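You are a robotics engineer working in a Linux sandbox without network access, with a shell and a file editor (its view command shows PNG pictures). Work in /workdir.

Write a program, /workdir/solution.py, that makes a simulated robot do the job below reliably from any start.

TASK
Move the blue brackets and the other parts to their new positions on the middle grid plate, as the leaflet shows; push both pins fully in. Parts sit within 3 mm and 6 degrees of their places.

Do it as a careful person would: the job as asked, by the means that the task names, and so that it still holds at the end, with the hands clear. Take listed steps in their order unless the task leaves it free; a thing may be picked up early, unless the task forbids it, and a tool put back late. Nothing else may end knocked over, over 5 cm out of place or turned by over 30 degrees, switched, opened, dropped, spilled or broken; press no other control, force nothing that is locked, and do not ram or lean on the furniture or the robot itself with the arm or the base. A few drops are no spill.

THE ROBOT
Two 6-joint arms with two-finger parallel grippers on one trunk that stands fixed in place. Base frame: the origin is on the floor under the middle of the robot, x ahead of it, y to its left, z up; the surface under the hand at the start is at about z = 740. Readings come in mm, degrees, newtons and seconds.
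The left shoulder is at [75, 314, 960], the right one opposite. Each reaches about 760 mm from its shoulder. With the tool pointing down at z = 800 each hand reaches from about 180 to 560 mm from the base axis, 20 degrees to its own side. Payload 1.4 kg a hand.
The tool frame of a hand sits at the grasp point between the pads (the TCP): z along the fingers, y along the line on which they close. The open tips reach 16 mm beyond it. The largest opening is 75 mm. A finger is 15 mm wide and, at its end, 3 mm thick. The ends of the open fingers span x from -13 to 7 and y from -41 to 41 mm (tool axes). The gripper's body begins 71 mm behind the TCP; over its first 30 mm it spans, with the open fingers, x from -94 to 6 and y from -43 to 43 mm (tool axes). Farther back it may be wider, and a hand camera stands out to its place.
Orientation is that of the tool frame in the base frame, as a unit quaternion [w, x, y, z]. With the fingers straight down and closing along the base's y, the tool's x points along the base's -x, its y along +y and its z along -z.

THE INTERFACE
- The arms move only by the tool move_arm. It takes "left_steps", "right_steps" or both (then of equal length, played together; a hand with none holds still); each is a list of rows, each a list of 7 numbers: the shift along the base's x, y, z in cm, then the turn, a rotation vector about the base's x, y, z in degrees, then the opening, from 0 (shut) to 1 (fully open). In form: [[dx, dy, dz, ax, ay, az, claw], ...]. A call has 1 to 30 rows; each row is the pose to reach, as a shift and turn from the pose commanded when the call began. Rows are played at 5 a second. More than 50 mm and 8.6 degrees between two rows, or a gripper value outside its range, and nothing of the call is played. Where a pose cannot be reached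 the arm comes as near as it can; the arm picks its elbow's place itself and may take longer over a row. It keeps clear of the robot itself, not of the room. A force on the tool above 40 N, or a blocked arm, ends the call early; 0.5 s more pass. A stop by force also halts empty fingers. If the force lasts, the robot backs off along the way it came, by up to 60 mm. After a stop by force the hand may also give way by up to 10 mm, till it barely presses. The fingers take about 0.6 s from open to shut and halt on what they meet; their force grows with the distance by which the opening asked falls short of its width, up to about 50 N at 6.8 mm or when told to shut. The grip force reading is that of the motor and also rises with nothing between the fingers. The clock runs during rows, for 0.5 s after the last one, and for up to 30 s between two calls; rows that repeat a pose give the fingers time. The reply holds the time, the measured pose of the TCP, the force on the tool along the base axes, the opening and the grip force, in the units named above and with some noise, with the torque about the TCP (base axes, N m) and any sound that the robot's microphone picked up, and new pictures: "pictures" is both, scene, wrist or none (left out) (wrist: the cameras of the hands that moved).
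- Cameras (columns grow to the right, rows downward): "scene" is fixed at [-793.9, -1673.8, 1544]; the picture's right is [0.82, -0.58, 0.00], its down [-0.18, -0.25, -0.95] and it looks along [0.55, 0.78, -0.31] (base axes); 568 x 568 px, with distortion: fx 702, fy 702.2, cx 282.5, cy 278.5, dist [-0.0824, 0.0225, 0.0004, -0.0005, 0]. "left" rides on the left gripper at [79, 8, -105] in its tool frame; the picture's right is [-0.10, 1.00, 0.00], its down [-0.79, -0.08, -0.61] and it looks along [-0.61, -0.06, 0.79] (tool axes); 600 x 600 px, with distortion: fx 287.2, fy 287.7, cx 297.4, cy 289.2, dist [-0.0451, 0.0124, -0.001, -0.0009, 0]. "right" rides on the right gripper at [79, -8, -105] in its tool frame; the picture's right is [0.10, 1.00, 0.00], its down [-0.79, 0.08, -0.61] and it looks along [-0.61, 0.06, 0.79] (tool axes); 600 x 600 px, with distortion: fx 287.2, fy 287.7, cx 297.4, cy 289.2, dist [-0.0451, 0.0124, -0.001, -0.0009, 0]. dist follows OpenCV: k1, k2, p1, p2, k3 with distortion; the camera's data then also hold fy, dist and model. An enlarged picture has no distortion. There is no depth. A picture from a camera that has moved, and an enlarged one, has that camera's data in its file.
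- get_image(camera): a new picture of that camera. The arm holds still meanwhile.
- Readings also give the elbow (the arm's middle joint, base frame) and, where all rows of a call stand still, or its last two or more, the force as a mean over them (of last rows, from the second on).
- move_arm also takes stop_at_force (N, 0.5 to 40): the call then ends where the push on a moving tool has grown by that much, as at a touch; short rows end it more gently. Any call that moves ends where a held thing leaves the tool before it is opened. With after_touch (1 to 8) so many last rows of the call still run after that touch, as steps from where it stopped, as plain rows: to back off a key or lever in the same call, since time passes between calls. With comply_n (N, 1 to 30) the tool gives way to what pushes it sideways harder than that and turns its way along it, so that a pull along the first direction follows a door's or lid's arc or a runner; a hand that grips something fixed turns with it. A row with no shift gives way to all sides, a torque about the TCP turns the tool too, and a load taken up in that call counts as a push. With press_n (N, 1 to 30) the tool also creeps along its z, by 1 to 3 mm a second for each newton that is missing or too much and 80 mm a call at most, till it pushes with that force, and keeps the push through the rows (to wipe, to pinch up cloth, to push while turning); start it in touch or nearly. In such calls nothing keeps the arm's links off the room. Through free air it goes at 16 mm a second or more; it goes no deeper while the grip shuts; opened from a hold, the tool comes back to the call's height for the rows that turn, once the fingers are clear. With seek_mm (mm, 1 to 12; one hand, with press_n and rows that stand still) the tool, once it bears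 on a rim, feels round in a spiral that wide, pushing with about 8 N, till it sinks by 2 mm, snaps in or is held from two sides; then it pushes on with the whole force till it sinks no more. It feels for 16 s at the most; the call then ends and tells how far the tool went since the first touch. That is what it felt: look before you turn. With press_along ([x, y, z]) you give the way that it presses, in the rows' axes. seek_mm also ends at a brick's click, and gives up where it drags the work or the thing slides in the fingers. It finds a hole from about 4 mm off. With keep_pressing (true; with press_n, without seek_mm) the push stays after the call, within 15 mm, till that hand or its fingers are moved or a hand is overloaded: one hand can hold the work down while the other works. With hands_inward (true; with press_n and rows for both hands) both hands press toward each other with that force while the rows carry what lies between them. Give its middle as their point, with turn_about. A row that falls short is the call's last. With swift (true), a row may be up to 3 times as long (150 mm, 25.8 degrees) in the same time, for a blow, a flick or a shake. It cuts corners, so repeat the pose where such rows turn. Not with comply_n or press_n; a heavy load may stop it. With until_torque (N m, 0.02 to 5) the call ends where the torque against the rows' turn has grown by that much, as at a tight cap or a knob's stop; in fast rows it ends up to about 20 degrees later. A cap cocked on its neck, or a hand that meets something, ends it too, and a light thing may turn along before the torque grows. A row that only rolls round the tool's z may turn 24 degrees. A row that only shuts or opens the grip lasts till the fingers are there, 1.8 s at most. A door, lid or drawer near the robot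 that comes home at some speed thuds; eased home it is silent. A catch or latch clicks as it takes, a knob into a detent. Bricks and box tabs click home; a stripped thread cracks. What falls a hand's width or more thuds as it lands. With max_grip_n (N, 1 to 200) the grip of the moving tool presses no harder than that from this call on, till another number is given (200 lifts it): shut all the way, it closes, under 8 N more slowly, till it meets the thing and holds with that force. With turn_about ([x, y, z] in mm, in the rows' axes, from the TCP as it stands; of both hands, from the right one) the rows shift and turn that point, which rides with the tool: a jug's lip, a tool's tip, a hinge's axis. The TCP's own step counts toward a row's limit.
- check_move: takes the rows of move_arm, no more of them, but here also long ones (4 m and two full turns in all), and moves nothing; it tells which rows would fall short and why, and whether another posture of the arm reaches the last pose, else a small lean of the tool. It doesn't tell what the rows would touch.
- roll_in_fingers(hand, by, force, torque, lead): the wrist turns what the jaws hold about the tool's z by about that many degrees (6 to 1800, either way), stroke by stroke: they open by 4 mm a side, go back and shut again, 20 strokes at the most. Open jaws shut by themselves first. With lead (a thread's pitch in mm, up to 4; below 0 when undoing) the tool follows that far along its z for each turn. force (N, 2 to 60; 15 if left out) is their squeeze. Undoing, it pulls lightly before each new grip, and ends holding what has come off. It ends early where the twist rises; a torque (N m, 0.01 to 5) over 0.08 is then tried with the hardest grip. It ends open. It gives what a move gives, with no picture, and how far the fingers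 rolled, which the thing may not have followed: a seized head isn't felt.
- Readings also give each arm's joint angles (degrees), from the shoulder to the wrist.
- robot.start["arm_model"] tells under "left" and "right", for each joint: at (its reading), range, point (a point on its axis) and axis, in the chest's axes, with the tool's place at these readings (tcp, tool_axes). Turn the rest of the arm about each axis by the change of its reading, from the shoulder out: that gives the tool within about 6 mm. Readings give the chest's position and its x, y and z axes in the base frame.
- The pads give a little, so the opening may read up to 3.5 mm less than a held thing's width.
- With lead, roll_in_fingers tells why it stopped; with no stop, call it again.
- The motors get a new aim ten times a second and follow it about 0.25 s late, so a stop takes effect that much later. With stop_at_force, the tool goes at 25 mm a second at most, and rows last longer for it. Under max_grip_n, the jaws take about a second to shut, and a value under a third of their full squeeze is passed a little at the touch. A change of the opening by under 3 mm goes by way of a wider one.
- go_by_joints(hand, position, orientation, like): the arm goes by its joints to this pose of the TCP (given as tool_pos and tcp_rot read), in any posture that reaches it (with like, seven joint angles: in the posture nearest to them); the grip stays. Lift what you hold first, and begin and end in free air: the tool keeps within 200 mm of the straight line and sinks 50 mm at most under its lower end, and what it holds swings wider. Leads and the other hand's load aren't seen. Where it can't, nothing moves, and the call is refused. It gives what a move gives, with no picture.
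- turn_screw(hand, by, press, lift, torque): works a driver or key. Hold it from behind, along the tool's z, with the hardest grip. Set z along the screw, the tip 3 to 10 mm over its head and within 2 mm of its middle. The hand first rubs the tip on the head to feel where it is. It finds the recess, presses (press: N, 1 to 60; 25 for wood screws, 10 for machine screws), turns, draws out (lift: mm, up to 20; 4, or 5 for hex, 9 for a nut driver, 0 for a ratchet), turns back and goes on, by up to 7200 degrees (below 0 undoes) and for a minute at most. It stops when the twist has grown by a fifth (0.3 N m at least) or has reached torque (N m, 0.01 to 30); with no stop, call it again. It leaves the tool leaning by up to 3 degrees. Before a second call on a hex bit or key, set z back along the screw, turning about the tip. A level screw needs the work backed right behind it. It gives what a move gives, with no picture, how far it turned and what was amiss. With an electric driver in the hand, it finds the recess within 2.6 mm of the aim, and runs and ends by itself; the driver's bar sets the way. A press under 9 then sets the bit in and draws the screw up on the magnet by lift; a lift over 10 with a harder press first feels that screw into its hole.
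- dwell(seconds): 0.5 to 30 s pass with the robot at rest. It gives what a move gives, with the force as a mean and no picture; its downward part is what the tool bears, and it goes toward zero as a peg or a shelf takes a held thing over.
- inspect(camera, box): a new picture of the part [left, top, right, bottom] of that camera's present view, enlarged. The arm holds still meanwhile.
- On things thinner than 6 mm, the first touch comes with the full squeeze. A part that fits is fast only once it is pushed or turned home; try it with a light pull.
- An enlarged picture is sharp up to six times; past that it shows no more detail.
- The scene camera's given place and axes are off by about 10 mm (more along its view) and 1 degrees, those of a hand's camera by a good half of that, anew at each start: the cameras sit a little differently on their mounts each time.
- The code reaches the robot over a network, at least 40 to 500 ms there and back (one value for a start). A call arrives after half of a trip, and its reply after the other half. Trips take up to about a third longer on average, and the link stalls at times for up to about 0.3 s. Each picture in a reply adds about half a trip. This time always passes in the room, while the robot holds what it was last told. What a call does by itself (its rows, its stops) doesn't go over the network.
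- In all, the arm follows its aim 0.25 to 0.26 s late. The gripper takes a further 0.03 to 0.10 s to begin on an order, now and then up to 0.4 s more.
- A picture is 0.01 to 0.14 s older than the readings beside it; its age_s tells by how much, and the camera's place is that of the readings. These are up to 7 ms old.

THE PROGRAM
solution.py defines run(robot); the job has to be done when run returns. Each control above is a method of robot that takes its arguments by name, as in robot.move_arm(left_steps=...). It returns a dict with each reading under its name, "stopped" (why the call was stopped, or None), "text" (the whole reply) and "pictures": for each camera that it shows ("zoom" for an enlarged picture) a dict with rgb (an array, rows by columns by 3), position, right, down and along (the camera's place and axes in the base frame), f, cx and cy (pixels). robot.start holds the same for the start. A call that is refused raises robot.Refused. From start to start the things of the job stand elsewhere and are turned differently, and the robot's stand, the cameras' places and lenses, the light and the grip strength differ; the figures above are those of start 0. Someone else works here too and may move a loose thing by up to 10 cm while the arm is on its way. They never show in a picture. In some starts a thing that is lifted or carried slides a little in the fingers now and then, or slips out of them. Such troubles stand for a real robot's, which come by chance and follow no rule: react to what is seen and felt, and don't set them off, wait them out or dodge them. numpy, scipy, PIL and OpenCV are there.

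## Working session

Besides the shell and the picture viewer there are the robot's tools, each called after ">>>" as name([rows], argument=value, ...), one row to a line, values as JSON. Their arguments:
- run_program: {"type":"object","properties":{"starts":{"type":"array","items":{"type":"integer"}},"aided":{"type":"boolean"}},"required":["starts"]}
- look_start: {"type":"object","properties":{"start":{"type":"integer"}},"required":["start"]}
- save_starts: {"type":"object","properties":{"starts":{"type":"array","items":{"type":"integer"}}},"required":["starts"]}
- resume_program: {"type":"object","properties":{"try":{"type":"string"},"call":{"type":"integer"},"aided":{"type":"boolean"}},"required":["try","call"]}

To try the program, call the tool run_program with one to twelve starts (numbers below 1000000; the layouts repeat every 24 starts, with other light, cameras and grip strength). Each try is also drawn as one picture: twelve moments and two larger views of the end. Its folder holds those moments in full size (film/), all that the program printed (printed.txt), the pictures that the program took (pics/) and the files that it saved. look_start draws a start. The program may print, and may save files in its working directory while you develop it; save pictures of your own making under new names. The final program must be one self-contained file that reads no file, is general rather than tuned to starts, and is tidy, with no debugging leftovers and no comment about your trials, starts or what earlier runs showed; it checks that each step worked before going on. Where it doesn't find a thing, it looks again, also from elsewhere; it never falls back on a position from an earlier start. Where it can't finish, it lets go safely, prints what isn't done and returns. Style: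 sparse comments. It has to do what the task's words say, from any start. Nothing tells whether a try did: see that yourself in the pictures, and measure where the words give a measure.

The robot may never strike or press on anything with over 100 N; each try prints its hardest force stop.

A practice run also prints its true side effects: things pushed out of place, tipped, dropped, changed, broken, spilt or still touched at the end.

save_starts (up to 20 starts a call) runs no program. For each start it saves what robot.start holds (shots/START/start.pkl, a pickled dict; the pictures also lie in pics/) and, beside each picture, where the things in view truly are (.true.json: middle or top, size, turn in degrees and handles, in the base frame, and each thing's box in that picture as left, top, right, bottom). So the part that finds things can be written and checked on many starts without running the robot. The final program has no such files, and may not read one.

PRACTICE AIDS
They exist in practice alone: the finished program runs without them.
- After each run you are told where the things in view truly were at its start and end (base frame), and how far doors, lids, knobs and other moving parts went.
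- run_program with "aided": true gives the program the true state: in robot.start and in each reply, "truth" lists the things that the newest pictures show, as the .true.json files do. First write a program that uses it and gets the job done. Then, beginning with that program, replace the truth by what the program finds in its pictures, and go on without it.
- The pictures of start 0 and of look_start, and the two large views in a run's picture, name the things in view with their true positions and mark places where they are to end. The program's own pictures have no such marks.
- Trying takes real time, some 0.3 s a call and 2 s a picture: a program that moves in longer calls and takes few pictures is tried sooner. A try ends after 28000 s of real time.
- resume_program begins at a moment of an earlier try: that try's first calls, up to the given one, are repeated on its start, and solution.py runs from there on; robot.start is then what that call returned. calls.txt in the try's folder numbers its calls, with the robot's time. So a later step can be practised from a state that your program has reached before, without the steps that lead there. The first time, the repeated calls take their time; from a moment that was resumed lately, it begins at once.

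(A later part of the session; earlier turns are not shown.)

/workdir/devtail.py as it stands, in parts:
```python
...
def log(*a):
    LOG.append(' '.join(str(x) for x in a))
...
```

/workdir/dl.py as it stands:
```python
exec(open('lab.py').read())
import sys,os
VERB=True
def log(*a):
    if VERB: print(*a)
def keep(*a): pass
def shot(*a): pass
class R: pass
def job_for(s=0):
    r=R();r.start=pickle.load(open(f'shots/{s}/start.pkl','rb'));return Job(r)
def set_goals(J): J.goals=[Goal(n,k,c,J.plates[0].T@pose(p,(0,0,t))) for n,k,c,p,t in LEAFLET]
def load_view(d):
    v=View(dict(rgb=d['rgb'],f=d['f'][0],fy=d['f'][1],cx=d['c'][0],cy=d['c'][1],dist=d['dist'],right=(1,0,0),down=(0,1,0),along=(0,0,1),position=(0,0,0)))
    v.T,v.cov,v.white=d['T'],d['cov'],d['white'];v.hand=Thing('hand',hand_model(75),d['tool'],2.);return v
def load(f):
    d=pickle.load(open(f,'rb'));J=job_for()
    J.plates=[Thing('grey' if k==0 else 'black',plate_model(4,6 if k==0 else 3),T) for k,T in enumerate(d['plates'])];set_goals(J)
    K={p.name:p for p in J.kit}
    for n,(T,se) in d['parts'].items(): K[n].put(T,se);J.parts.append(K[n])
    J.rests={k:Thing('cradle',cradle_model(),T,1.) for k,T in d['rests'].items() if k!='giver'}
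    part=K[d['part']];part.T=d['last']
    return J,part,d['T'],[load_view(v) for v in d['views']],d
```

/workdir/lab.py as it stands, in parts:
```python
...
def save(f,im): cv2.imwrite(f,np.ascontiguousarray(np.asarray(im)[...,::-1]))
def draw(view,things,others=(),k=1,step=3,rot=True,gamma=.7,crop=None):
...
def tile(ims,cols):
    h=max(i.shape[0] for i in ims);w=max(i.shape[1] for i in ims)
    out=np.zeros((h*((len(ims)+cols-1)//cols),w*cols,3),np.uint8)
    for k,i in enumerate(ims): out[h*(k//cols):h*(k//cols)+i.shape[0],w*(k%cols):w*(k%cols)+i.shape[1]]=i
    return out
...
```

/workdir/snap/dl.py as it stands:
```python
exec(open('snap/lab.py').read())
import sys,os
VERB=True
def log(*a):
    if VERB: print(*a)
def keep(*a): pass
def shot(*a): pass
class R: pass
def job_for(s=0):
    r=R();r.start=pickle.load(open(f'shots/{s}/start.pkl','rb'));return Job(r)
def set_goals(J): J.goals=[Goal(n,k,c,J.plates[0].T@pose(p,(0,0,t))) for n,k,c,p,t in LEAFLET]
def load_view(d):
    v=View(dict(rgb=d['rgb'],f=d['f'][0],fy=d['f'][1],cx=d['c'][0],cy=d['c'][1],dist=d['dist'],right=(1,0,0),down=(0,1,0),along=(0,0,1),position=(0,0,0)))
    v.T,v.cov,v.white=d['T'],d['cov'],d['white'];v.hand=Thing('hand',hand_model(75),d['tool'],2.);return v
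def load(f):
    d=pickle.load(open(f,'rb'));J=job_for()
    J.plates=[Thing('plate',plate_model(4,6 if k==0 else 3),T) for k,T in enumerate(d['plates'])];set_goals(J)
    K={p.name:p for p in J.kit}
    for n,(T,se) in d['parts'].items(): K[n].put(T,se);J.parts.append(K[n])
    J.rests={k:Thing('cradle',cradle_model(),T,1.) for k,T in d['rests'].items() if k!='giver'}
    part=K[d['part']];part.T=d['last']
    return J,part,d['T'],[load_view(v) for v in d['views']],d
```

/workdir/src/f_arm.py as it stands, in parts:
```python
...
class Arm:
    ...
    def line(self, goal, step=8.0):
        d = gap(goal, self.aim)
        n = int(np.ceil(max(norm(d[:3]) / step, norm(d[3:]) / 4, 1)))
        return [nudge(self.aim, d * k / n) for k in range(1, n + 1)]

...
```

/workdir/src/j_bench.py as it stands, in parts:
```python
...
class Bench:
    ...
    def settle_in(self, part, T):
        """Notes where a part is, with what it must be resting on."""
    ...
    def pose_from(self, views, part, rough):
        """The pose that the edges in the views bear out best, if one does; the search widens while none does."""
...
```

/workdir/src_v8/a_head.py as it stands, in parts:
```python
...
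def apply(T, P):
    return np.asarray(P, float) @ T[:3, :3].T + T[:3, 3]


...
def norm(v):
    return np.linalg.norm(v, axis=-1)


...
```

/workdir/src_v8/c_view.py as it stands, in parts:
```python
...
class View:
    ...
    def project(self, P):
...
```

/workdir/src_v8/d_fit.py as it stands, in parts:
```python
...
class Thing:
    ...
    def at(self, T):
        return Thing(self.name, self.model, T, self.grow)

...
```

>>> run_program(starts=[46,192,193,194,195,196,197,198,199,200,201,202], aided=false)

```text
start 46: the program ran to its end; ended at 828 s after 269 calls; force stops 0; side effects: none; picture: runs/031_start46/film.png
truly, at the start (base frame, mm): fork bracket middle [485.0, 270.0, 774.0], turned -90.0 degrees; fork bracket middle [510.0, -165.0, 774.0], turned 0.0 degrees; fork bracket middle [610.0, 345.0, 774.0], turned 0.0 degrees; riser middle [635.0, -240.0, 765.0], turned -90.0 degrees; riser middle [610.0, 245.0, 765.0], turned 0.0 degrees; rest pillar middle [485.0, -265.0, 768.0], turned -90.0 degrees; rest pillar middle [535.0, -265.0, 768.0], turned -90.0 degrees; test strip middle [585.0, 444.0, 755.0], turned 21.0 degrees; drilled link middle [528.0, -363.0, 753.0], turned 22.0 degrees; clevis pin middle [417.0, 501.0, 764.0], turned -69.0 degrees; clevis pin middle [435.0, 456.0, 764.0], turned -69.0 degrees; pin cradle middle [427.0, 479.0, 751.0], turned -69.0 degrees; strip rest middle [585.0, 444.0, 746.0], turned 21.0 degrees
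truly, at the end (base frame, mm): fork bracket middle [546.0, 140.0, 794.0], turned -90.0 degrees; fork bracket middle [546.0, -10.0, 794.0], turned 90.0 degrees; fork bracket middle [470.0, -85.0, 774.0], turned 0.0 degrees; riser middle [545.0, 140.0, 765.0], turned -90.0 degrees; riser middle [545.0, -10.0, 765.0], turned -90.0 degrees; rest pillar middle [445.0, 115.0, 768.0], turned -45.0 degrees; rest pillar middle [445.0, 15.0, 768.0], turned -46.0 degrees; test strip middle [444.0, 65.0, 781.0], turned -90.0 degrees; drilled link middle [545.0, 65.0, 802.0], turned 90.0 degrees; clevis pin middle [542.0, -10.0, 801.0], turned -90.0 degrees; clevis pin middle [542.0, 140.0, 801.0], turned -91.0 degrees; pin cradle middle [427.0, 479.0, 751.0], turned -69.0 degrees; strip rest middle [585.0, 444.0, 746.0], turned 21.0 degrees
All parts are in place and both pins are home.

start 192: the program ran to its end; ended at 813 s after 250 calls; force stops 0; side effects: none; picture: runs/031_start192/film.png
truly, at the start (base frame, mm): fork bracket middle [485.0, 270.0, 774.0], turned -90.0 degrees; fork bracket middle [510.0, -165.0, 774.0], turned 0.0 degrees; fork bracket middle [610.0, 345.0, 774.0], turned 0.0 degrees; riser middle [635.0, -240.0, 765.0], turned -90.0 degrees; riser middle [610.0, 245.0, 765.0], turned 0.0 degrees; rest pillar middle [485.0, -265.0, 768.0], turned -90.0 degrees; rest pillar middle [535.0, -265.0, 768.0], turned -90.0 degrees; test strip middle [663.0, 437.0, 755.0], turned 19.0 degrees; drilled link middle [492.0, -387.0, 753.0], turned -26.0 degrees; clevis pin middle [490.0, 468.0, 764.0], turned -102.0 degrees; clevis pin middle [480.0, 421.0, 764.0], turned -102.0 degrees; pin cradle middle [486.0, 444.0, 751.0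], turned -102.0 degrees
truly, at the end (base frame, mm): fork bracket middle [546.0, 140.0, 794.0], turned -90.0 degrees; fork bracket middle [546.0, -10.0, 794.0], turned 90.0 degrees; fork bracket middle [470.0, -85.0, 774.0], turned 0.0 degrees; riser middle [545.0, 140.0, 765.0], turned 90.0 degrees; riser middle [545.0, -10.0, 765.0], turned -90.0 degrees; rest pillar middle [445.0, 115.0, 768.0], turned -45.0 degrees; rest pillar middle [445.0, 15.0, 768.0], turned -60.0 degrees; test strip middle [445.0, 65.0, 781.0], turned -90.0 degrees; drilled link middle [545.0, 65.0, 802.0], turned 90.0 degrees; clevis pin middle [542.0, 140.0, 801.0], turned -90.0 degrees; clevis pin middle [542.0, -10.0, 801.0], turned -91.0 degrees; pin cradle middle [486.0, 444.0, 751.0], turned -102.0 degrees
All parts are in place and both pins are home.

start 193: the program ran to its end; ended at 949 s after 267 calls; force stops 0; side effects: none; picture: runs/031_start193/film.png
truly, at the start (base frame, mm): fork bracket middle [485.0, 270.0, 774.0], turned -90.0 degrees; fork bracket middle [510.0, -165.0, 774.0], turned 0.0 degrees; fork bracket middle [610.0, 345.0, 774.0], turned 0.0 degrees; riser middle [635.0, -240.0, 765.0], turned -90.0 degrees; riser middle [610.0, 245.0, 765.0], turned 0.0 degrees; rest pillar middle [485.0, -265.0, 768.0], turned -90.0 degrees; rest pillar middle [535.0, -265.0, 768.0], turned -90.0 degrees; test strip middle [693.0, 448.0, 755.0], turned 24.0 degrees; drilled link middle [471.0, -399.0, 753.0], turned 11.0 degrees; clevis pin middle [383.0, 369.0, 764.0], turned -88.0 degrees; clevis pin middle [385.0, 321.0, 764.0], turned -88.0 degrees; pin cradle middle [386.0, 345.0, 751.0], turned -88.0 degrees
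truly, at the end (base frame, mm): fork bracket middle [546.0, 140.0, 794.0], turned -90.0 degrees; fork bracket middle [546.0, -10.0, 794.0], turned 90.0 degrees; fork bracket middle [470.0, -85.0, 774.0], turned 0.0 degrees; riser middle [545.0, 140.0, 765.0], turned -90.0 degrees; riser middle [545.0, -10.0, 765.0], turned -90.0 degrees; rest pillar middle [445.0, 115.0, 768.0], turned -45.0 degrees; rest pillar middle [445.0, 15.0, 768.0], turned -45.0 degrees; test strip middle [445.0, 65.0, 781.0], turned -90.0 degrees; drilled link middle [545.0, 65.0, 802.0], turned 90.0 degrees; clevis pin middle [543.0, 140.0, 801.0], turned -90.0 degrees; clevis pin middle [542.0, -10.0, 801.0], turned -91.0 degrees; pin cradle middle [386.0, 344.0, 751.0], turned -88.0 degrees
All parts are in place and both pins are home.

start 194: the program ran to its end; ended at 847 s after 263 calls; force stops 0; side effects: none; picture: runs/031_start194/film.png
truly, at the start (base frame, mm): fork bracket middle [485.0, 270.0, 774.0], turned -90.0 degrees; fork bracket middle [510.0, -165.0, 774.0], turned 0.0 degrees; fork bracket middle [610.0, 345.0, 774.0], turned 0.0 degrees; riser middle [635.0, -240.0, 765.0], turned -90.0 degrees; riser middle [610.0, 245.0, 765.0], turned 0.0 degrees; rest pillar middle [485.0, -265.0, 768.0], turned -90.0 degrees; rest pillar middle [535.0, -265.0, 768.0], turned -90.0 degrees; test strip middle [707.0, 442.0, 755.0], turned -32.0 degrees; drilled link middle [515.0, -364.0, 753.0], turned 24.0 degrees; clevis pin middle [485.0, 476.0, 764.0], turned -86.0 degrees; clevis pin middle [488.0, 428.0, 764.0], turned -86.0 degrees; pin cradle middle [488.0, 452.0, 751.0], turned -86.0 degrees
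truly, at the end (base frame, mm): fork bracket middle [546.0, 140.0, 794.0], turned -90.0 degrees; fork bracket middle [546.0, -10.0, 794.0], turned 90.0 degrees; fork bracket middle [470.0, -85.0, 774.0], turned 0.0 degrees; riser middle [545.0, 140.0, 765.0], turned -90.0 degrees; riser middle [545.0, -10.0, 765.0], turned -90.0 degrees; rest pillar middle [445.0, 115.0, 768.0], turned -45.0 degrees; rest pillar middle [445.0, 15.0, 768.0], turned -45.0 degrees; test strip middle [445.0, 66.0, 781.0], turned -90.0 degrees; drilled link middle [545.0, 65.0, 802.0], turned 90.0 degrees; clevis pin middle [543.0, 140.0, 801.0], turned -90.0 degrees; clevis pin middle [542.0, -10.0, 801.0], turned -90.0 degrees; pin cradle middle [492.0, 451.0, 751.0], turned -90.0 degrees
All parts are in place and both pins are home.

start 195: the simulator could not run this start; take another

start 196: the program ran to its end; ended at 777 s after 251 calls; force stops 0; side effects: none; picture: runs/031_start196/film.png
truly, at the start (base frame, mm): fork bracket middle [485.0, 270.0, 774.0], turned -90.0 degrees; fork bracket middle [510.0, -165.0, 774.0], turned 0.0 degrees; fork bracket middle [610.0, 345.0, 774.0], turned 0.0 degrees; riser middle [635.0, -240.0, 765.0], turned -90.0 degrees; riser middle [610.0, 245.0, 765.0], turned 0.0 degrees; rest pillar middle [485.0, -265.0, 768.0], turned -90.0 degrees; rest pillar middle [535.0, -265.0, 768.0], turned -90.0 degrees; test strip middle [513.0, 480.0, 755.0], turned -18.0 degrees; drilled link middle [476.0, -362.0, 753.0], turned 1.0 degrees; clevis pin middle [355.0, 475.0, 764.0], turned -65.0 degrees; clevis pin middle [375.0, 432.0, 764.0], turned -65.0 degrees; pin cradle middle [366.0, 454.0, 751.0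], turned -65.0 degrees; strip rest middle [513.0, 480.0, 746.0], turned -18.0 degrees
truly, at the end (base frame, mm): fork bracket middle [546.0, -10.0, 794.0], turned -90.0 degrees; fork bracket middle [470.0, -85.0, 774.0], turned 0.0 degrees; fork bracket middle [546.0, 140.0, 794.0], turned -90.0 degrees; riser middle [545.0, 140.0, 765.0], turned 90.0 degrees; riser middle [545.0, -10.0, 765.0], turned -90.0 degrees; rest pillar middle [445.0, 115.0, 768.0], turned -45.0 degrees; rest pillar middle [445.0, 15.0, 768.0], turned -60.0 degrees; test strip middle [445.0, 65.0, 781.0], turned -90.0 degrees; drilled link middle [546.0, 64.0, 802.0], turned 90.0 degrees; clevis pin middle [543.0, 140.0, 801.0], turned -90.0 degrees; clevis pin middle [543.0, -11.0, 801.0], turned -90.0 degrees; pin cradle middle [373.0, 465.0, 751.0], turned -50.0 degrees; strip rest middle [513.0, 480.0, 746.0], turned -18.0 degrees
All parts are in place and both pins are home.

start 197: the simulator could not run this start; take another

start 198: the program ran to its end; ended at 830 s after 245 calls; force stops 0; side effects: none; picture: runs/031_start198/film.png
truly, at the start (base frame, mm): fork bracket middle [485.0, 270.0, 774.0], turned -90.0 degrees; fork bracket middle [510.0, -165.0, 774.0], turned 0.0 degrees; fork bracket middle [610.0, 345.0, 774.0], turned 0.0 degrees; riser middle [635.0, -240.0, 765.0], turned -90.0 degrees; riser middle [610.0, 245.0, 765.0], turned 0.0 degrees; rest pillar middle [485.0, -265.0, 768.0], turned -90.0 degrees; rest pillar middle [535.0, -265.0, 768.0], turned -90.0 degrees; test strip middle [615.0, 448.0, 755.0], turned -26.0 degrees; drilled link middle [476.0, -379.0, 753.0], turned 4.0 degrees; clevis pin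 middle [427.0, 407.0, 764.0], turned -100.0 degrees; clevis pin middle [419.0, 360.0, 764.0], turned -100.0 degrees; pin cradle middle [424.0, 383.0, 751.0], turned -100.0 degrees
truly, at the end (base frame, mm): fork bracket middle [546.0, 140.0, 794.0], turned -90.0 degrees; fork bracket middle [546.0, -10.0, 794.0], turned 90.0 degrees; fork bracket middle [470.0, -85.0, 774.0], turned 0.0 degrees; riser middle [545.0, 140.0, 765.0], turned -90.0 degrees; riser middle [545.0, -10.0, 765.0], turned -90.0 degrees; rest pillar middle [445.0, 115.0, 768.0], turned -45.0 degrees; rest pillar middle [445.0, 15.0, 768.0], turned -45.0 degrees; test strip middle [445.0, 64.0, 781.0], turned -90.0 degrees; drilled link middle [545.0, 65.0, 802.0], turned 90.0 degrees; clevis pin middle [542.0, 140.0, 801.0], turned -91.0 degrees; clevis pin middle [541.0, -10.0, 801.0], turned -90.0 degrees; pin cradle middle [427.0, 382.0, 751.0], turned -97.0 degrees; strip rest middle [615.0, 448.0, 746.0], turned -26.0 degrees
All parts are in place and both pins are home.

start 199: the program ran to its end; ended at 980 s after 298 calls; force stops 0; side effects: none; picture: runs/031_start199/film.png
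truly, at the start (base frame, mm): fork bracket middle [485.0, 270.0, 774.0], turned -90.0 degrees; fork bracket middle [510.0, -165.0, 774.0], turned 0.0 degrees; fork bracket middle [610.0, 345.0, 774.0], turned 0.0 degrees; riser middle [635.0, -240.0, 765.0], turned -90.0 degrees; riser middle [610.0, 245.0, 765.0], turned 0.0 degrees; rest pillar middle [485.0, -265.0, 768.0], turned -90.0 degrees; rest pillar middle [535.0, -265.0, 768.0], turned -90.0 degrees; test strip middle [646.0, 465.0, 755.0], turned -8.0 degrees; drilled link middle [462.0, -402.0, 753.0], turned -8.0 degrees; clevis pin middle [464.0, 498.0, 764.0], turned -103.0 degrees; clevis pin middle [453.0, 451.0, 764.0], turned -103.0 degrees; pin cradle middle [460.0, 474.0, 751.0], turned -103.0 degrees; strip rest middle [646.0, 465.0, 746.0], turned -8.0 degrees
truly, at the end (base frame, mm): fork bracket middle [546.0, 140.0, 794.0], turned -90.0 degrees; fork bracket middle [546.0, -10.0, 794.0], turned 90.0 degrees; fork bracket middle [470.0, -85.0, 774.0], turned -180.0 degrees; riser middle [545.0, 140.0, 765.0], turned 90.0 degrees; riser middle [545.0, -10.0, 765.0], turned -90.0 degrees; rest pillar middle [445.0, 115.0, 768.0], turned -44.0 degrees; rest pillar middle [445.0, 15.0, 768.0], turned -44.0 degrees; test strip middle [445.0, 65.0, 781.0], turned -90.0 degrees; drilled link middle [545.0, 65.0, 802.0], turned 90.0 degrees; clevis pin middle [542.0, 140.0, 801.0], turned -91.0 degrees; clevis pin middle [542.0, -10.0, 801.0], turned -90.0 degrees; pin cradle middle [460.0, 475.0, 751.0], turned -103.0 degrees
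Looking again, since the third bracket slipped out of the fingers.
All parts are in place and both pins are home.

start 200: the simulator could not run this start; take another

start 201: the program ran to its end; ended at 856 s after 263 calls; force stops 0; side effects: none; picture: runs/031_start201/film.png
truly, at the start (base frame, mm): fork bracket middle [510.0, -165.0, 774.0], turned 0.0 degrees; fork bracket middle [610.0, 345.0, 774.0], turned 0.0 degrees; riser middle [635.0, -240.0, 765.0], turned -90.0 degrees; riser middle [610.0, 245.0, 765.0], turned 0.0 degrees; rest pillar middle [485.0, -265.0, 768.0], turned -90.0 degrees; rest pillar middle [535.0, -265.0, 768.0], turned -90.0 degrees; test strip middle [506.0, 466.0, 755.0], turned 18.0 degrees; drilled link middle [591.0, -376.0, 753.0], turned 21.0 degrees; clevis pin middle [344.0, 432.0, 764.0], turned -60.0 degrees; clevis pin middle [368.0, 391.0, 764.0], turned -60.0 degrees; pin cradle middle [357.0, 412.0, 751.0], turned -60.0 degrees
truly, at the end (base frame, mm): fork bracket middle [546.0, 140.0, 794.0], turned -90.0 degrees; fork bracket middle [546.0, -10.0, 794.0], turned 90.0 degrees; fork bracket middle [470.0, -85.0, 774.0], turned 0.0 degrees; riser middle [545.0, 140.0, 765.0], turned -90.0 degrees; riser middle [545.0, -10.0, 765.0], turned -90.0 degrees; rest pillar middle [445.0, 115.0, 768.0], turned -45.0 degrees; rest pillar middle [445.0, 15.0, 768.0], turned -45.0 degrees; test strip middle [445.0, 65.0, 781.0], turned -90.0 degrees; drilled link middle [545.0, 65.0, 802.0], turned 90.0 degrees; clevis pin middle [542.0, 140.0, 801.0], turned -90.0 degrees; clevis pin middle [542.0, -10.0, 801.0], turned -90.0 degrees; pin cradle middle [358.0, 411.0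, 751.0], turned -60.0 degrees; strip rest middle [506.0, 466.0, 746.0], turned 18.0 degrees
All parts are in place and both pins are home.

start 202: the program ran to its end; ended at 858 s after 245 calls; force stops 0; side effects: none; picture: runs/031_start202/film.png
truly, at the start (base frame, mm): fork bracket middle [485.0, 270.0, 774.0], turned -90.0 degrees; fork bracket middle [510.0, -165.0, 774.0], turned 0.0 degrees; fork bracket middle [610.0, 345.0, 774.0], turned 0.0 degrees; riser middle [635.0, -240.0, 765.0], turned -90.0 degrees; riser middle [610.0, 245.0, 765.0], turned 0.0 degrees; rest pillar middle [485.0, -265.0, 768.0], turned -90.0 degrees; rest pillar middle [535.0, -265.0, 768.0], turned -90.0 degrees; test strip middle [608.0, 460.0, 755.0], turned -12.0 degrees; drilled link middle [461.0, -379.0, 753.0], turned -26.0 degrees; clevis pin middle [410.0, 448.0, 764.0], turned -91.0 degrees; clevis pin middle [409.0, 400.0, 764.0], turned -91.0 degrees; pin cradle middle [411.0, 424.0, 751.0], turned -91.0 degrees; strip rest middle [608.0, 460.0, 746.0], turned -12.0 degrees
truly, at the end (base frame, mm): fork bracket middle [546.0, 140.0, 794.0], turned -90.0 degrees; fork bracket middle [470.0, -85.0, 774.0], turned 0.0 degrees; fork bracket middle [546.0, -10.0, 794.0], turned -90.0 degrees; riser middle [545.0, 140.0, 765.0], turned -90.0 degrees; riser middle [545.0, -10.0, 765.0], turned -90.0 degrees; rest pillar middle [445.0, 115.0, 768.0], turned -45.0 degrees; rest pillar middle [445.0, 15.0, 768.0], turned -60.0 degrees; test strip middle [445.0, 64.0, 781.0], turned -90.0 degrees; drilled link middle [545.0, 64.0, 802.0], turned 90.0 degrees; clevis pin middle [543.0, 140.0, 801.0], turned -90.0 degrees; clevis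 pin middle [542.0, -10.0, 801.0], turned -90.0 degrees; pin cradle middle [412.0, 422.0, 751.0], turned -91.0 degrees; strip rest middle [608.0, 460.0, 746.0], turned -12.0 degrees
All parts are in place and both pins are home.
```

```bash
cd /workdir && ls runs | grep 031; grep -h "^cal" runs/031_start46/log.txt | head -6; for s in 196 194 198; do echo == $s; grep -A8 "pin ->" runs/031_start$s/log.txt | grep -v "look\|--" | sed 's/  */ /g' | cut -c1-170; done
```

```text
031_start192
031_start193
031_start194
031_start195
031_start196
031_start197
031_start198
031_start199
031_start200
031_start201
031_start202
031_start46
cal left 0.89 [-8.7  7.6 15.5 -0.3 -0.4  0. ]
cal right 0.92 [ 0.6  3.2 -6.1 -0.2 -0.  -0.1]
cal right 0.94 [ 0.7  3.6 -6.  -0.1 -0.   0. ]
cal right 0.95 [ 0.6  3.4 -5.9 -0.2 -0.  -0. ]
cal left 0.92 [-8.7  7.6 15.7 -0.3 -0.4  0. ]
cal left 0.93 [-8.7  7.7 15.8 -0.3 -0.4  0.1]
== 196
first pin -> first pin left c0.1 w16 at[-12.5 0. 2.5] from [355.8 415.5 761. ] z[ 0.5 0.2 -0.8] tilt-1 to [517.6 -19.5 802. ] call 144
 there 85 0.96 [-0.8 0.5 -0.5 0.3 -0.6 0.1] [shot 61]
 at grasp [0.1 0.4 0.7 0. 0. 0.2] [-0.2 -0.3 2.8]
 shut [-0.3 0.9 0.4 0.4 -0.3 -0.1] [ 0.1 -0.2 0.3] 14.7 for 16
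 held first pin 53 0.98 [-0. -0.1 0.2 0.2 -0.4 -0.1] w 14.7 F [ 1.7 0.5 -3.3] [shot 62]
 held first pin 54 0.96 [-0. -0.1 0.2 0.1 -0.6 -0.1] w 14.7 F [ 0.6 -0.8 0.6] [shot 63]
second pin -> second pin left c0.1 w16 at[-12.5 0. 1. ] from [334.1 458.6 761.3] z[ 0.3 0.1 -1. ] tilt-1 to [514.7 130.5 802. ] call 170
 there 85 0.98 [-0.7 1. -0.5 0.3 -0.1 -1.1] [shot 73]
 at grasp [-0.2 0.9 0.3 0. -0.1 0.4] [-1.5 -1.3 6.7]
 shut [ 0.3 3.5 0.7 0.8 0. -0.1] [-1.5 0.5 7.1] 14.8 for 16
 held second pin 45 0.98 [-1.7 0.2 0.7 -0.1 -3.8 -0.4] w 14.8 F [-0.6 -0.1 -1.3] [shot 74]
 held second pin 56 0.95 [-0.2 -0.4 0.4 -0. -0.6 -0.1] w 14.8 F [-4.3 1.5 1.1] [shot 75]
== 194
second pin -> first pin left c0.4 w16 at[-12.5 0. 3.2] from [474.7 430.6 760.9] z[ 0.7 0.1 -0.7] tilt1 to [531.4 -7.1 802. ] call 138
 there 86 0.99 [-0.1 0. -0.4 -0.1 -0.4 -0.1] [shot 59]
 at grasp [-0.2 0.7 0.1 -0.1 0.2 0.1] [-0.4 -0.8 1.2]
 shut [-0.9 1.1 -0.2 0.2 0.1 0.3] [0.5 0.4 0.7] 14.6 for 16
 held second pin 47 1.0 [-2.5 -0.3 0.2 0.7 0.6 0.5] w 14.6 F [ 0. 0.5 -1.2] [shot 60]
 held second pin 49 1.0 [-0.3 0.1 0.7 0.1 -0.2 -0.1] w 14.6 F [-0.3 0.3 1.6] [shot 61]
first pin -> second pin left c0.4 w16 at[-12.5 0. 3.2] from [470.7 478.4 761. ] z[ 0.7 0.1 -0.7] tilt1 to [530.4 142.9 802. ] call 161
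 there 84 0.95 [ 2.9 0.1 -1. 0.6 1.1 -7.3] [shot 70]
 at grasp [-0.3 0.9 0.6 -0.1 0. -0. ] [-1.2 -1.2 0.4]
 shut [-0.4 0.7 0.1 -0.1 0. -0.1] [-1. -0.5 0.8] 14.3 for 16
 held first pin 31 1.0 [-1.3 0. 0.1 0. 1.2 -0.1] w 14.2 F [ 0.5 0.3 -2.2] [shot 71]
 held first pin 32 1.0 [ 0. -0.2 -0. -0.1 -0.2 0. ] w 14.2 F [0.7 0.6 1. ] [shot 72]
== 198
second pin -> first pin left c0.4 w16 at[-12.5 0. 3.2] from [421.3 369.8 761.1] z[ 0.7 -0.1 -0.7] tilt2 to [531.1 -6.8 802. ] call 126
 there 89 0.97 [ 0.3 -0.3 -0.5 -0.2 -0.9 -0.1] [shot 51]
 at grasp [ 1.1 1.2 0.8 0.1 -0.6 -0.2] [-3. -1.3 1.1]
 shut [ 0.9 1.7 0.6 0.1 -0.5 -0.1] [-1.4 -0.6 0.8] 14.5 for 16
 held second pin 29 1.0 [-0.4 -0.1 0.3 0.4 0.2 0.3] w 14.5 F [ 0.5 -0.4 -1.5] [shot 52]
 held second pin 30 1.0 [-0.6 -0.2 0.8 0.1 -0.4 -0. ] w 14.5 F [ 0.7 -0.3 1. ] [shot 53]
first pin -> second pin left c0.4 w16 at[-12.5 0. 3.2] from [431.7 417. 761.1] z[ 0.6 -0.2 -0.7] tilt-5 to [536.3 143.1 802. ] call 151
 there 89 0.96 [ 0.1 0.1 -0.8 -0.2 -1. -1. ] [shot 62]
 at grasp [ 2.7 1.8 1.3 0.6 -0.8 -0.1] [-1. -1.4 3.6]
 shut [ 3.4 1. 1.1 0.3 -1. -0.3] [-1.3 -1.6 4.2] 14.7 for 16
 held first pin 37 1.0 [-1.7 -0.5 1.5 0.2 1. 0.1] w 14.7 F [ 0.1 0.2 -2.1] [shot 63]
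 held first pin 34 0.97 [-0.1 0.1 0.4 0.1 -0.2 0.1] w 14.7 F [0. 0.8 1. ] [shot 64]
```

```bash
cd /workdir && ls runs/031_start195 runs/031_start197 | head -20; cat runs/031_start195/printed.txt 2>/dev/null | head; python3 - <<'E'
import cv2,numpy as np
ims=[cv2.imread(f'/workdir/runs/031_start196/s{k:03d}.jpg')[250:750,200:700] for k in (61,62,63,73,74,75)]
cv2.imwrite('/workdir/o.png',np.vstack([np.hstack(ims[:3]),np.hstack(ims[3:])]))
E
grep -A12 "second pin ->" runs/031_start196/log.txt | sed 's/  */ /g' | cut -c1-150
```

```text
runs/031_start195:
k000_views.pkl
k001_views.pkl
k002_views.pkl
k003_views.pkl
k004_views.pkl
k005_views.pkl
k006_views.pkl
k007_views.pkl
k008_study.pkl
k009_views.pkl
k010_study.pkl
pics
printed.txt
s001.jpg
solution.py

runs/031_start197:
k000_views.pkl
k001_views.pkl
second pin -> second pin left c0.1 w16 at[-12.5 0. 1. ] from [334.1 458.6 761.3] z[ 0.3 0.1 -1. ] tilt-1 to [514.7 130.5 802. ] call 170
 look left 72 0.94 1 [ 1. -0.9 0.3 -0.3 -0.3 -0.1]
 there 85 0.98 [-0.7 1. -0.5 0.3 -0.1 -1.1] [shot 73]
 at grasp [-0.2 0.9 0.3 0. -0.1 0.4] [-1.5 -1.3 6.7]
 shut [ 0.3 3.5 0.7 0.8 0. -0.1] [-1.5 0.5 7.1] 14.8 for 16
 look left 60 0.95 1 [ 0.2 -0.2 -0.2 -0.2 -0.2 0.1]
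 held second pin 45 0.98 [-1.7 0.2 0.7 -0.1 -3.8 -0.4] w 14.8 F [-0.6 -0.1 -1.3] [shot 74]
 look left 438 0.91 1 [ 1. 0.4 -0.4 0.1 -0.2 0. ]
 held second pin 56 0.95 [-0.2 -0.4 0.4 -0. -0.6 -0.1] w 14.8 F [-4.3 1.5 1.1] [shot 75]
 look left 460 0.94 1 [ 0.4 0.2 -0. 0. -0.1 0.1]
 held second pin 56 0.93 [-0. -0.1 0.1 0. -0.3 -0.1] w 14.8 F [-5. 0.4 0.4] [shot 76]
 off [-40.9 -2.7 1. 0.2 -0.5 0.3] None lag [-1. -0.2 -0.8]
 look left 457 0.96 1 [-0. -0.5 -0.2 0. -0.1 -0.1]
```

View /workdir/o.png

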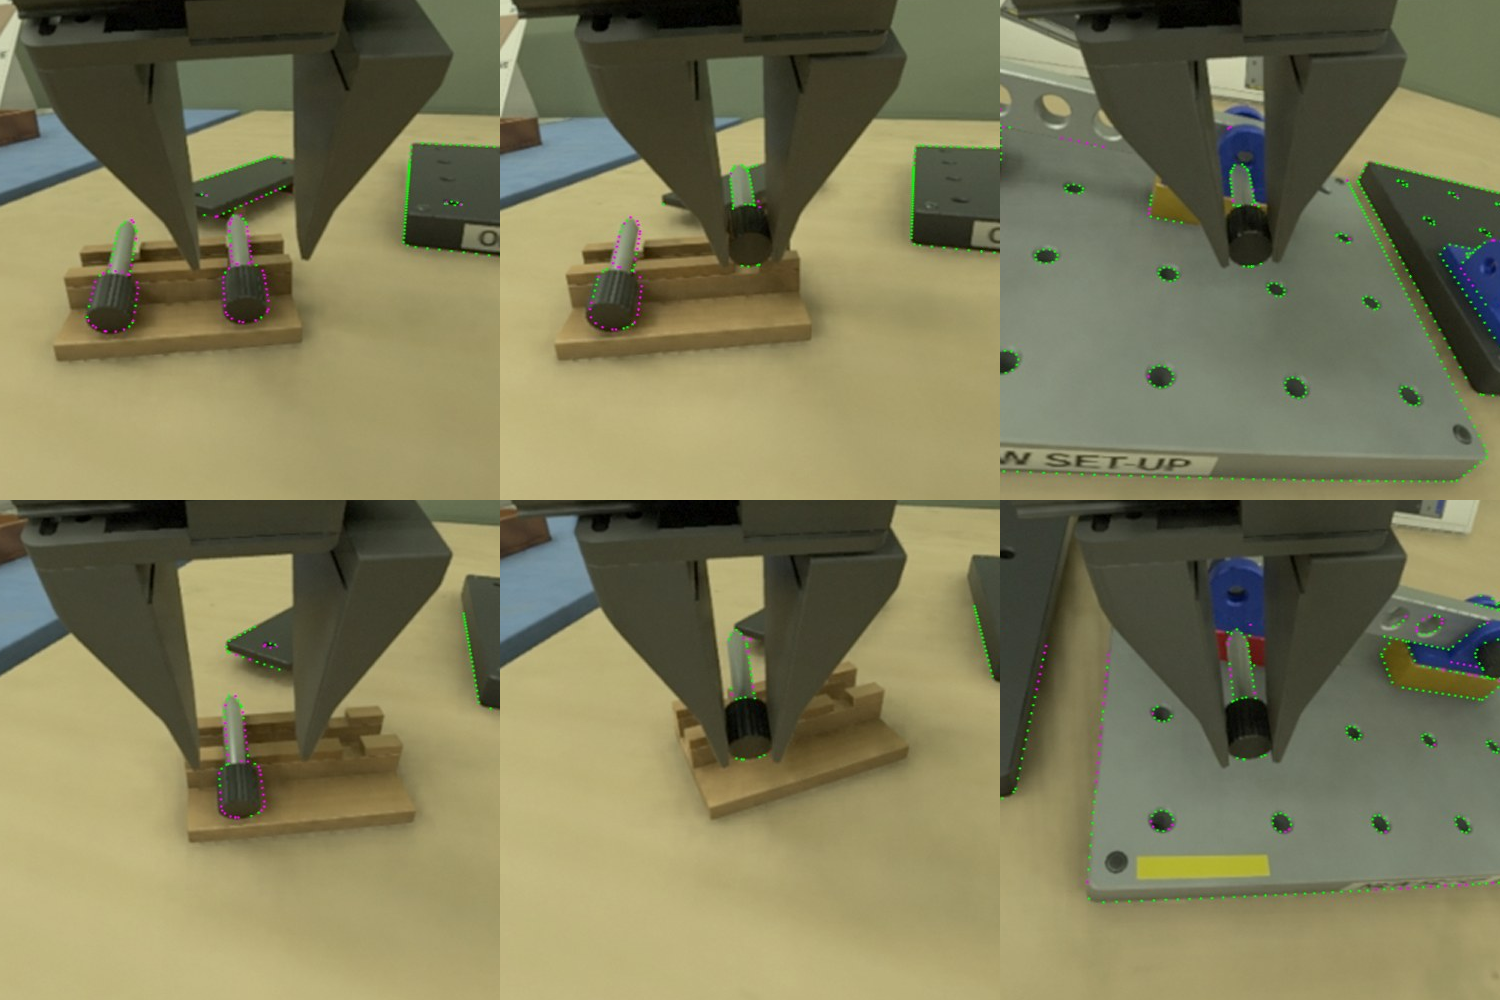

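```bash
cd /workdir && python3 - <<'E'
exec(open('dl.py').read())
t=json.load(open(glob.glob('shots/0/pics/*scene*.true.json')[0]))
for x in (t if isinstance(t,list) else t.get('things',t)):
    if 'pin' in str(x)[:60]: print(x)
ims=[]
for f in sorted(glob.glob('runs/031_start196/k*_study.pkl')):
    d=pickle.load(open(f,'rb'))
    if d['part']!='second pin': continue
    J,part,T,V,d=load(f);VERB=False
    T=J.pose_from(V,part,T);J.settle_in(part,T);print(T[:3,3],T[:3,0],part.kind.grasps[0].taking[:3,3])
    C=J.rests[part.name]
    for v in V:
        im=draw(v,[part],rot=False,k=1.3).copy()
        for s in C.solids:
            P=apply(C.T,s.points)
            for a,b in itertools.combinations(range(len(P)),2):
                if (np.abs(s.points[a]-s.points[b])>.01).sum()==1:
                    u=(v.project(P[[a,b]])*1.3).astype(int);cv2.line(im,tuple(map(int,u[0])),tuple(map(int,u[1])),(255,0,0),1)
        ims.append(im[::-1,::-1])
    break
save('o.png',cv2.resize(tile(ims,3),None,fx=.7,fy=.7,interpolation=cv2.INTER_AREA))
E
```

```text
{'name': 'clevis pin', 'centre': [490.0, 468.0, 764.0], 'size': [16.0, 16.0, 54.0], 'yaw': -102.0, 'tilt': 107, 'foot_top_z': [748.0, 779.0], 'box': [212, 266, 225, 273]}
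{'name': 'clevis pin', 'centre': [480.0, 421.0, 764.0], 'size': [16.0, 16.0, 54.0], 'yaw': -102.0, 'tilt': 107, 'foot_top_z': [748.0, 779.0], 'box': [216, 269, 230, 278]}
{'name': 'pin cradle', 'centre': [486.0, 444.0, 751.0], 'size': [90.0, 56.0, 23.0], 'yaw': -102.0, 'tilt': 0, 'foot_top_z': [740.0, 763.0], 'box': [211, 268, 230, 281]}
[334.11 458.63 761.27] [0.85 0.42 0.3 ] [-15.71   0.    11.63]
```

View /workdir/o.png

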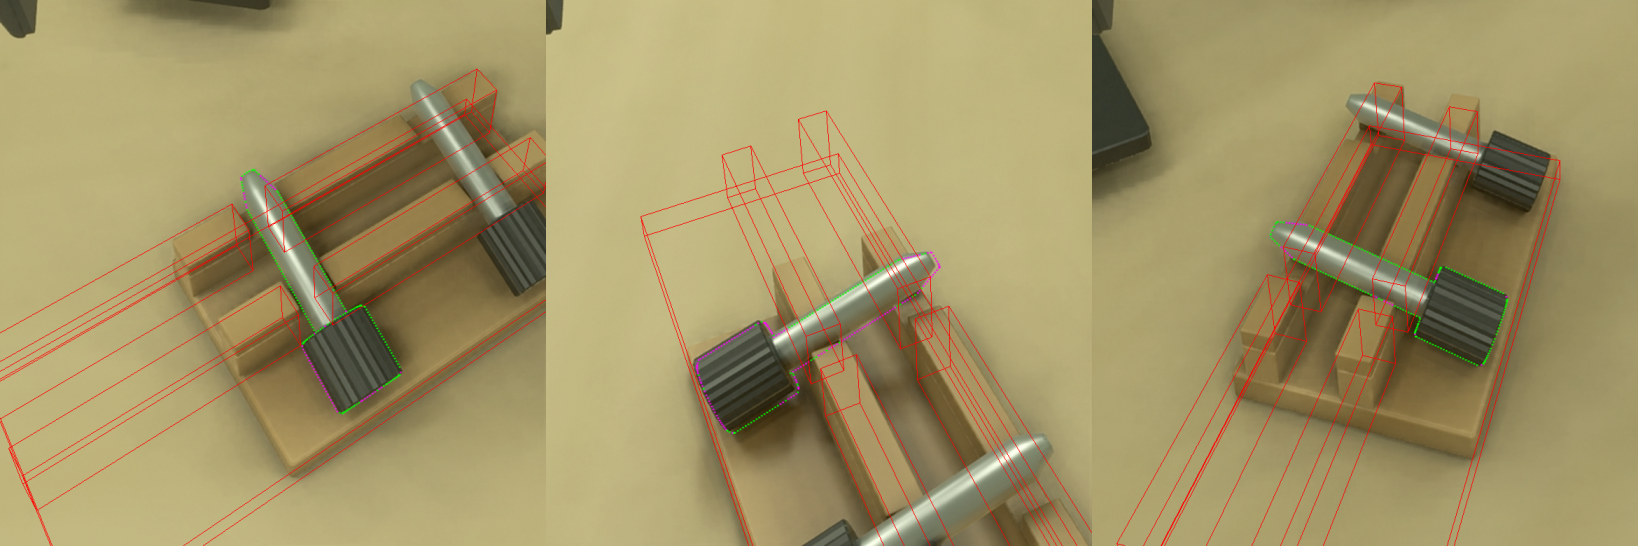

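```bash
cd /workdir && cat > c5.py <<'E'
import glob,re,numpy as np,sys
np.set_printoptions(precision=1,suppress=True,linewidth=170)
def vs(l): return [np.array(x.split(),float) for x in re.findall(r'\[([-\d. e+]+)\]',l)]
rows=[]
for f in sorted(glob.glob('runs/0[123]*/log.txt')):
    if int(f[5:8])<int(sys.argv[1]) or f.startswith('runs/030_start46'): continue
    L=open(f).read().split('\n')
    for i,l in enumerate(L):
        if re.match(r'\w+ pin ->',l) and ' w16 at[-12.5' in l:
            v=vs(l)
            if not 759<v[1][2]<764: continue
            blk=L[i+1:i+12]
            g=[x for x in blk if 'at grasp' in x];h=[x for x in blk if x.startswith('   held')];s=[x for x in blk if x.startswith('   shut')];th=[x for x in blk if x.startswith('   there')]
            if g and len(h)>1: rows.append((f[5:17],v[2][2],vs(g[0])[0][2],vs(g[0])[1][2],np.linalg.norm((vs(s[0])[0]-vs(g[0])[0])[:2]),*(vs(h[0])[0]+vs(h[1])[0])[[0,2]]))
            elif g: print('failed',f,blk[3][:80])
A=np.array([r[1:] for r in rows]);print(len(A),'toolz, dz, Fz, slide, held x, held z');print(np.percentile(A,[2,10,50,90,98],axis=0))
for r in sorted(rows,key=lambda r:-r[3])[:10]: print(r[0],np.array(r[1:]))
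E
python3 c5.py 18
```

```text
failed runs/018_start19/log.txt    shut [ 0.   1.5  0.8  0.4 -0.1  0.2] [-1.7 -0.5  1.7] 14.7 for 16
failed runs/018_start19/log.txt    shut [ 1.   1.8  1.   0.6 -0.  -0.1] [-0.3 -0.4  4. ] 14.8 for 16
failed runs/019_start20/log.txt    shut [-0.5  0.6  0.1  0.  -0.1  0. ] [0.6 0.6 1.2] 14.6 for 16
failed runs/019_start20/log.txt    shut [ 1.1  0.8  0.2  0.1 -0.3  0.1] [-0.5 -0.7 -0.1] 14.6 for 16
failed runs/019_start22/log.txt    shut [-0.3  0.2  0.2  0.1  0.  -0.1] [ 0.3 -0.1 -0.6] 14.7 for 16
failed runs/019_start22/log.txt    shut [-0.1  0.6 -0.1  0.3 -0.3 -0. ] [-0.3  0.6  2.3] 14.3 for 16
failed runs/019_start23/log.txt    shut [-0.4  0.9 -0.3  0.3  0.   0.3] [-1.4  0.4  0.7] 14.6 for 16
failed runs/019_start23/log.txt    shut [-0.5 -0.1 -0.4  0.1  0.   0. ] [-0.2  0.8  2.8] 14.6 for 16
failed runs/019_start24/log.txt    shut [ 0.9  0.2  0.1  0.  -0.1 -0. ] [-1.2 -1.2  1.3] 14.3 for 16
failed runs/019_start24/log.txt    shut [ 1.   0.8 -0.2 -0.  -0.3 -0.3] [0.  1.  2.7] 14.5 for 16
failed runs/019_start26/log.txt    shut [ 0.5  0.9  0.7  0.  -0.3  0.2] [-1.4 -1.   1.2] 14.6 for 16
failed runs/019_start43/log.txt    shut [-0.   1.1  0.4  0.4 -0.2 -0.1] [-1.9 -0.5  0.9] 14.5 for 16
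failed runs/019_start43/log.txt    shut [-1.1  1.   0.5  0.3  0.1 -0. ] [-1.2 -0.2  1.1] 14.9 for 16
failed runs/023_start50/log.txt    shut [-0.2  1.3  0.2  0.1 -0.1  0.1] [-1.3  0.   1.2] 14.6 for 16
failed runs/023_start50/log.txt    shut [ 0.5  0.8  0.   0.2 -0.4 -0.2] [-0.1 -0.1  2.4] 14.8 for 16
failed runs/023_start52/log.txt    shut [-0.3  1.1  0.2  0.1 -0.   0.1] [-0.3  0.2  0.3] 14.8 for 16
failed runs/023_start53/log.txt    shut [ 0.8  1.7  0.4  0.3 -0.6 -0.2] [-1.  -0.3  2.5] 14.4 for 16
failed runs/023_start59/log.txt    shut [-0.6  0.3  0.4  0.1 -0.1 -0.2] [-1.4 -1.3  1.4] 14.6 for 16
failed runs/023_start59/log.txt    shut [ 1.2 -0.7  0.6  0.1 -0.4 -0.1] [0.4 0.9 1.5] 14.5 for 16
failed runs/023_start62/log.txt    shut [-0.1  0.8  0.9  0.1 -0.3  0.1] [ 0.3 -0.1  0.5] 14.7 for 16
failed runs/023_start62/log.txt    shut [ 1.9  1.2  0.2  0.3 -0.9 -0. ] [-0.2  0.5  3. ] 14.3 for 16
failed runs/023_start63/log.txt    shut [ 1.5 -0.2  0.6  0.1 -0.2 -0.1] [-0.4  0.6 -0.6] 14.5 for 16
failed runs/023_start63/log.txt    shut [ 0.3  0.3  0.4  0.  -0.5 -0.1] [0.2 0.5 3.1] 14.5 for 16
failed runs/023_start66/log.txt    shut [ 1.1  0.1  0.3 -0.2 -0.3  0. ] [-0.3 -0.8  1.1] 14.4 for 16
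failed runs/023_start66/log.txt    shut [ 0.2  0.3  0.2  0.3 -0.4 -0.1] [0.7 1.1 1.6] 14.4 for 16
failed runs/023_start69/log.txt    shut [ 2.2 -1.6  0.9 -0.2 -0.4  0. ] [-0.6 -0.4  1.8] 14.7 for 16
failed runs/023_start69/log.txt    shut [ 1.7  0.1  1.4 -0.1 -0.6 -0.3] [-1.3  0.1  2.4] 14.4 for 16
failed runs/023_start71/log.txt    shut [-0.1  0.9 -1.   0.3  0.   0.1] [-0.2 -0.2  1. ] 14.2 for 16
failed runs/023_start71/log.txt    shut [ 0.4  1.4 -0.1  0.3 -0.2  0.2] [-0.6  0.4  1.9] 14.3 for 16
failed runs/026_start72/log.txt    shut [ 0.7  0.3  0.1  0.  -0.2 -0.1] [-1.2 -0.9  1.9] 14.5 for 16
failed runs/026_start75/log.txt    shut [ 0.4  1.2  0.6  0.2 -0.1 -0.2] [-1.2 -0.8  2. ] 14.5 for 16
failed runs/026_start77/log.txt    shut [ 2.   1.3  0.4  0.6 -0.8 -0.1] [-0.1  0.9  3.1] 14.5 for 16
failed runs/026_start80/log.txt    shut [ 1.1 -0.1  0.3  0.1 -0.  -0.1] [-1.6  0.5  0.8] 14.1 for 16
failed runs/026_start83/log.txt    shut [ 2.7  0.8  0.7  0.  -0.3  0.2] [-0.9 -0.8  1.1] 14.6 for 16
failed runs/026_start86/log.txt    shut [ 0.5  0.6  0.3  0.1 -0.1 -0.2] [0.4 1.8 0.5] 14.6 for 16
failed runs/026_start89/log.txt    shut [ 2.6  0.8 -0.1  0.1 -0.4 -0.3] [ 0.6 -0.3  2.4] 14.8 for 16
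failed runs/026_start92/log.txt    shut [ 0.3  0.6  0.   0.  -0.1  0.2] [-1.2 -0.1  1.5] 14.5 for 16
failed runs/030_start28/log.txt    shut [-0.6  2.6  0.6  0.8  0.1 -0.1] [-1.1 -0.4  4.8] 14.9 for 16
failed runs/030_start31/log.txt    shut [ 0.6  0.8 -0.1  0.3 -0.2 -0.2] [-1.7 -1.6  0.7] 14.3 for 16
failed runs/030_start33/log.txt    shut [ 0.8  1.   0.5 -0.1 -0.1 -0. ] [-1.2 -1.2 11.1] 14.6 for 16
failed runs/030_start34/log.txt    shut [ 0.1 -0.2 -0.6  0.2 -0.1 -0.3] [0.8 0.1 0.1] 14.4 for 16
failed runs/030_start34/log.txt    shut [ 0.4  0.9 -0.1  0.1 -0.1  0.1] [ 0.1 -0.1  1.3] 14.5 for 16
failed runs/030_start36/log.txt    shut [ 0.5  0.4  0.2  0.2 -0.8 -0.2] [0.7 0.6 0. ] 14.7 for 16
failed runs/030_start36/log.txt    shut [-0.2 -0.6 -0.   0.1  0.1 -0.1] [0.2 0.8 2.3] 14.4 for 16
failed runs/030_start37/log.txt    shut [-0.7  0.6 -0.7  0.3 -0.  -0.2] [-0.7 -0.3  1.6] 14.4 for 16
failed runs/030_start40/log.txt    shut [ 1.   1.7  0.5  0.1 -0.3  0.2] [0.2 0.2 0.9] 14.6 for 16
failed runs/030_start42/log.txt    shut [ 1.   1.8 -0.3  0.3 -0.3 -0.1] [0.2 0.9 2.7] 14.3 for 16
87 toolz, dz, Fz, slide, held x, held z
[[-0.9 -0.3 -1.2  0.1 -2.7  0.1]
 [-0.8 -0.1  0.9  0.2 -2.2  0.4]
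 [-0.7  0.4  2.1  0.5 -1.   1.1]
 [-0.7  1.   5.7  1.3 -0.3  1.8]
 [-0.7  1.3  9.7  1.9  0.5  2.2]]
022_start153 [-0.9  0.8 12.3  0.4 -2.6  2.2]
031_start201 [-0.9  0.9 10.1  1.7 -0.3  0.6]
022_start145 [-0.8  0.   9.6  1.4 -2.7  1.2]
022_start161 [-0.9  0.5  8.9  1.9 -5.1  2. ]
031_start196 [-1.   0.3  6.7  2.6 -1.9  1.1]
020_start101 [-0.7  0.4  6.3  1.2 -2.7  1.1]
021_start134 [-0.7  0.3  6.3  0.7 -0.8  1.8]
030_start45/ [-0.7  0.9  6.2  0.5 -1.1  1. ]
025_start168 [-0.7  1.5  5.9  1.6 -1.1  0.9]
020_start114 [-0.7  0.7  5.6  0.4 -0.8  2. ]
```

```bash
cd /workdir && cp solution.py dev_v8.py.txt && python3 - <<'E'
import pickle,numpy as np
c=pickle.load(open('runs/031_start196/calls.pkl','rb'))
for i in range(169,178):
    n,kw,r,p=c[i];rows=kw.get('left_steps')
    print(i+1,n,len(rows) if rows else '',np.round(rows[-1],2) if rows else '',r.get('left_tool_pos'),r.get('left_contact_force'))
calls=[c[i][1] for i in range(171,176)]
open('solution.py','w').write('''
import numpy as np, cv2
CALLS=%r
def run(robot):
    k=0
    for kw in CALLS:
        rows=np.array(kw['left_steps']);done=np.zeros(6)
        parts=[rows] if rows[-1][2]<1 else [rows[j:j+1] for j in range(len(rows))]
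        for part in parts:
            part=part.copy();last=part[-1,:6].copy();part[:,:6]-=done;done=last
            r=robot.move_arm(left_steps=part.tolist(),pictures='both');k+=1
            print(k,np.round(last[:3],1),part[-1,6],r['left_tool_pos'],r['left_contact_force'],r['left_gripper_width'],[(t['centre'],t['yaw'],t['tilt']) for t in r['truth'] if 'cradle' in t['name'] or 'pin' in t['name'] and t['centre'][1]>300])
            cv2.imwrite(f'z{k:02d}.png',np.asarray(robot.inspect(camera='left',box=[180,190,420,430])['pictures']['zoom']['rgb'])[::-1,::-1,::-1])
''' % calls)
E
sed -n 169,177p runs/031_start196/calls.txt
```

```text
170 inspect   None None
171 move_arm 27 [-16.56  45.8  -12.84   0.2    8.95  65.86   0.45] [332.8, 469.5, 797.5] [-0.3, 0.2, 0.8]
172 move_arm 4 [-0.27  0.31 -1.82  0.67  0.53 -0.86  0.45] [330.0, 473.2, 779.2] [0.7, 0.2, 1.6]
173 move_arm 4 [-0.   -0.04 -1.07  0.09 -0.03 -0.25  0.45] [330.5, 472.3, 768.7] [-1.5, -1.3, 6.7]
174 move_arm 5 [0. 0. 0. 0. 0. 0. 0.] [330.5, 475.9, 769.2] [-1.5, 0.5, 7.1]
175 move_arm 7 [0.  0.  2.2 0.  0.  0.  0. ] [329.3, 474.1, 788.1] [-0.6, -0.1, -1.3]
176 move_arm 19 [ 12.55 -33.3    2.45 -24.64  16.63 -28.84   0.  ] [456.2, 141.5, 813.4] [-4.3, 1.5, 1.1]
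177 move_arm 5 [ 0.92 -0.19  0.07 -0.77  1.2  -0.16  0.  ] [465.5, 138.6, 815.0] [-5.0, 0.4, 0.4]
178 move_arm 2 [ 0.02  0.17 -0.05 -0.13  0.36 -0.23  0.  ] [465.2, 140.1, 814.2] [-4.4, 1.0, -0.1]
169 541.0 s move_arm
170 541.6 s inspect
171 548.7 s move_arm
172 550.7 s move_arm
173 552.3 s move_arm
174 554.3 s move_arm
175 557.0 s move_arm
176 562.4 s move_arm
177 565.3 s move_arm
```

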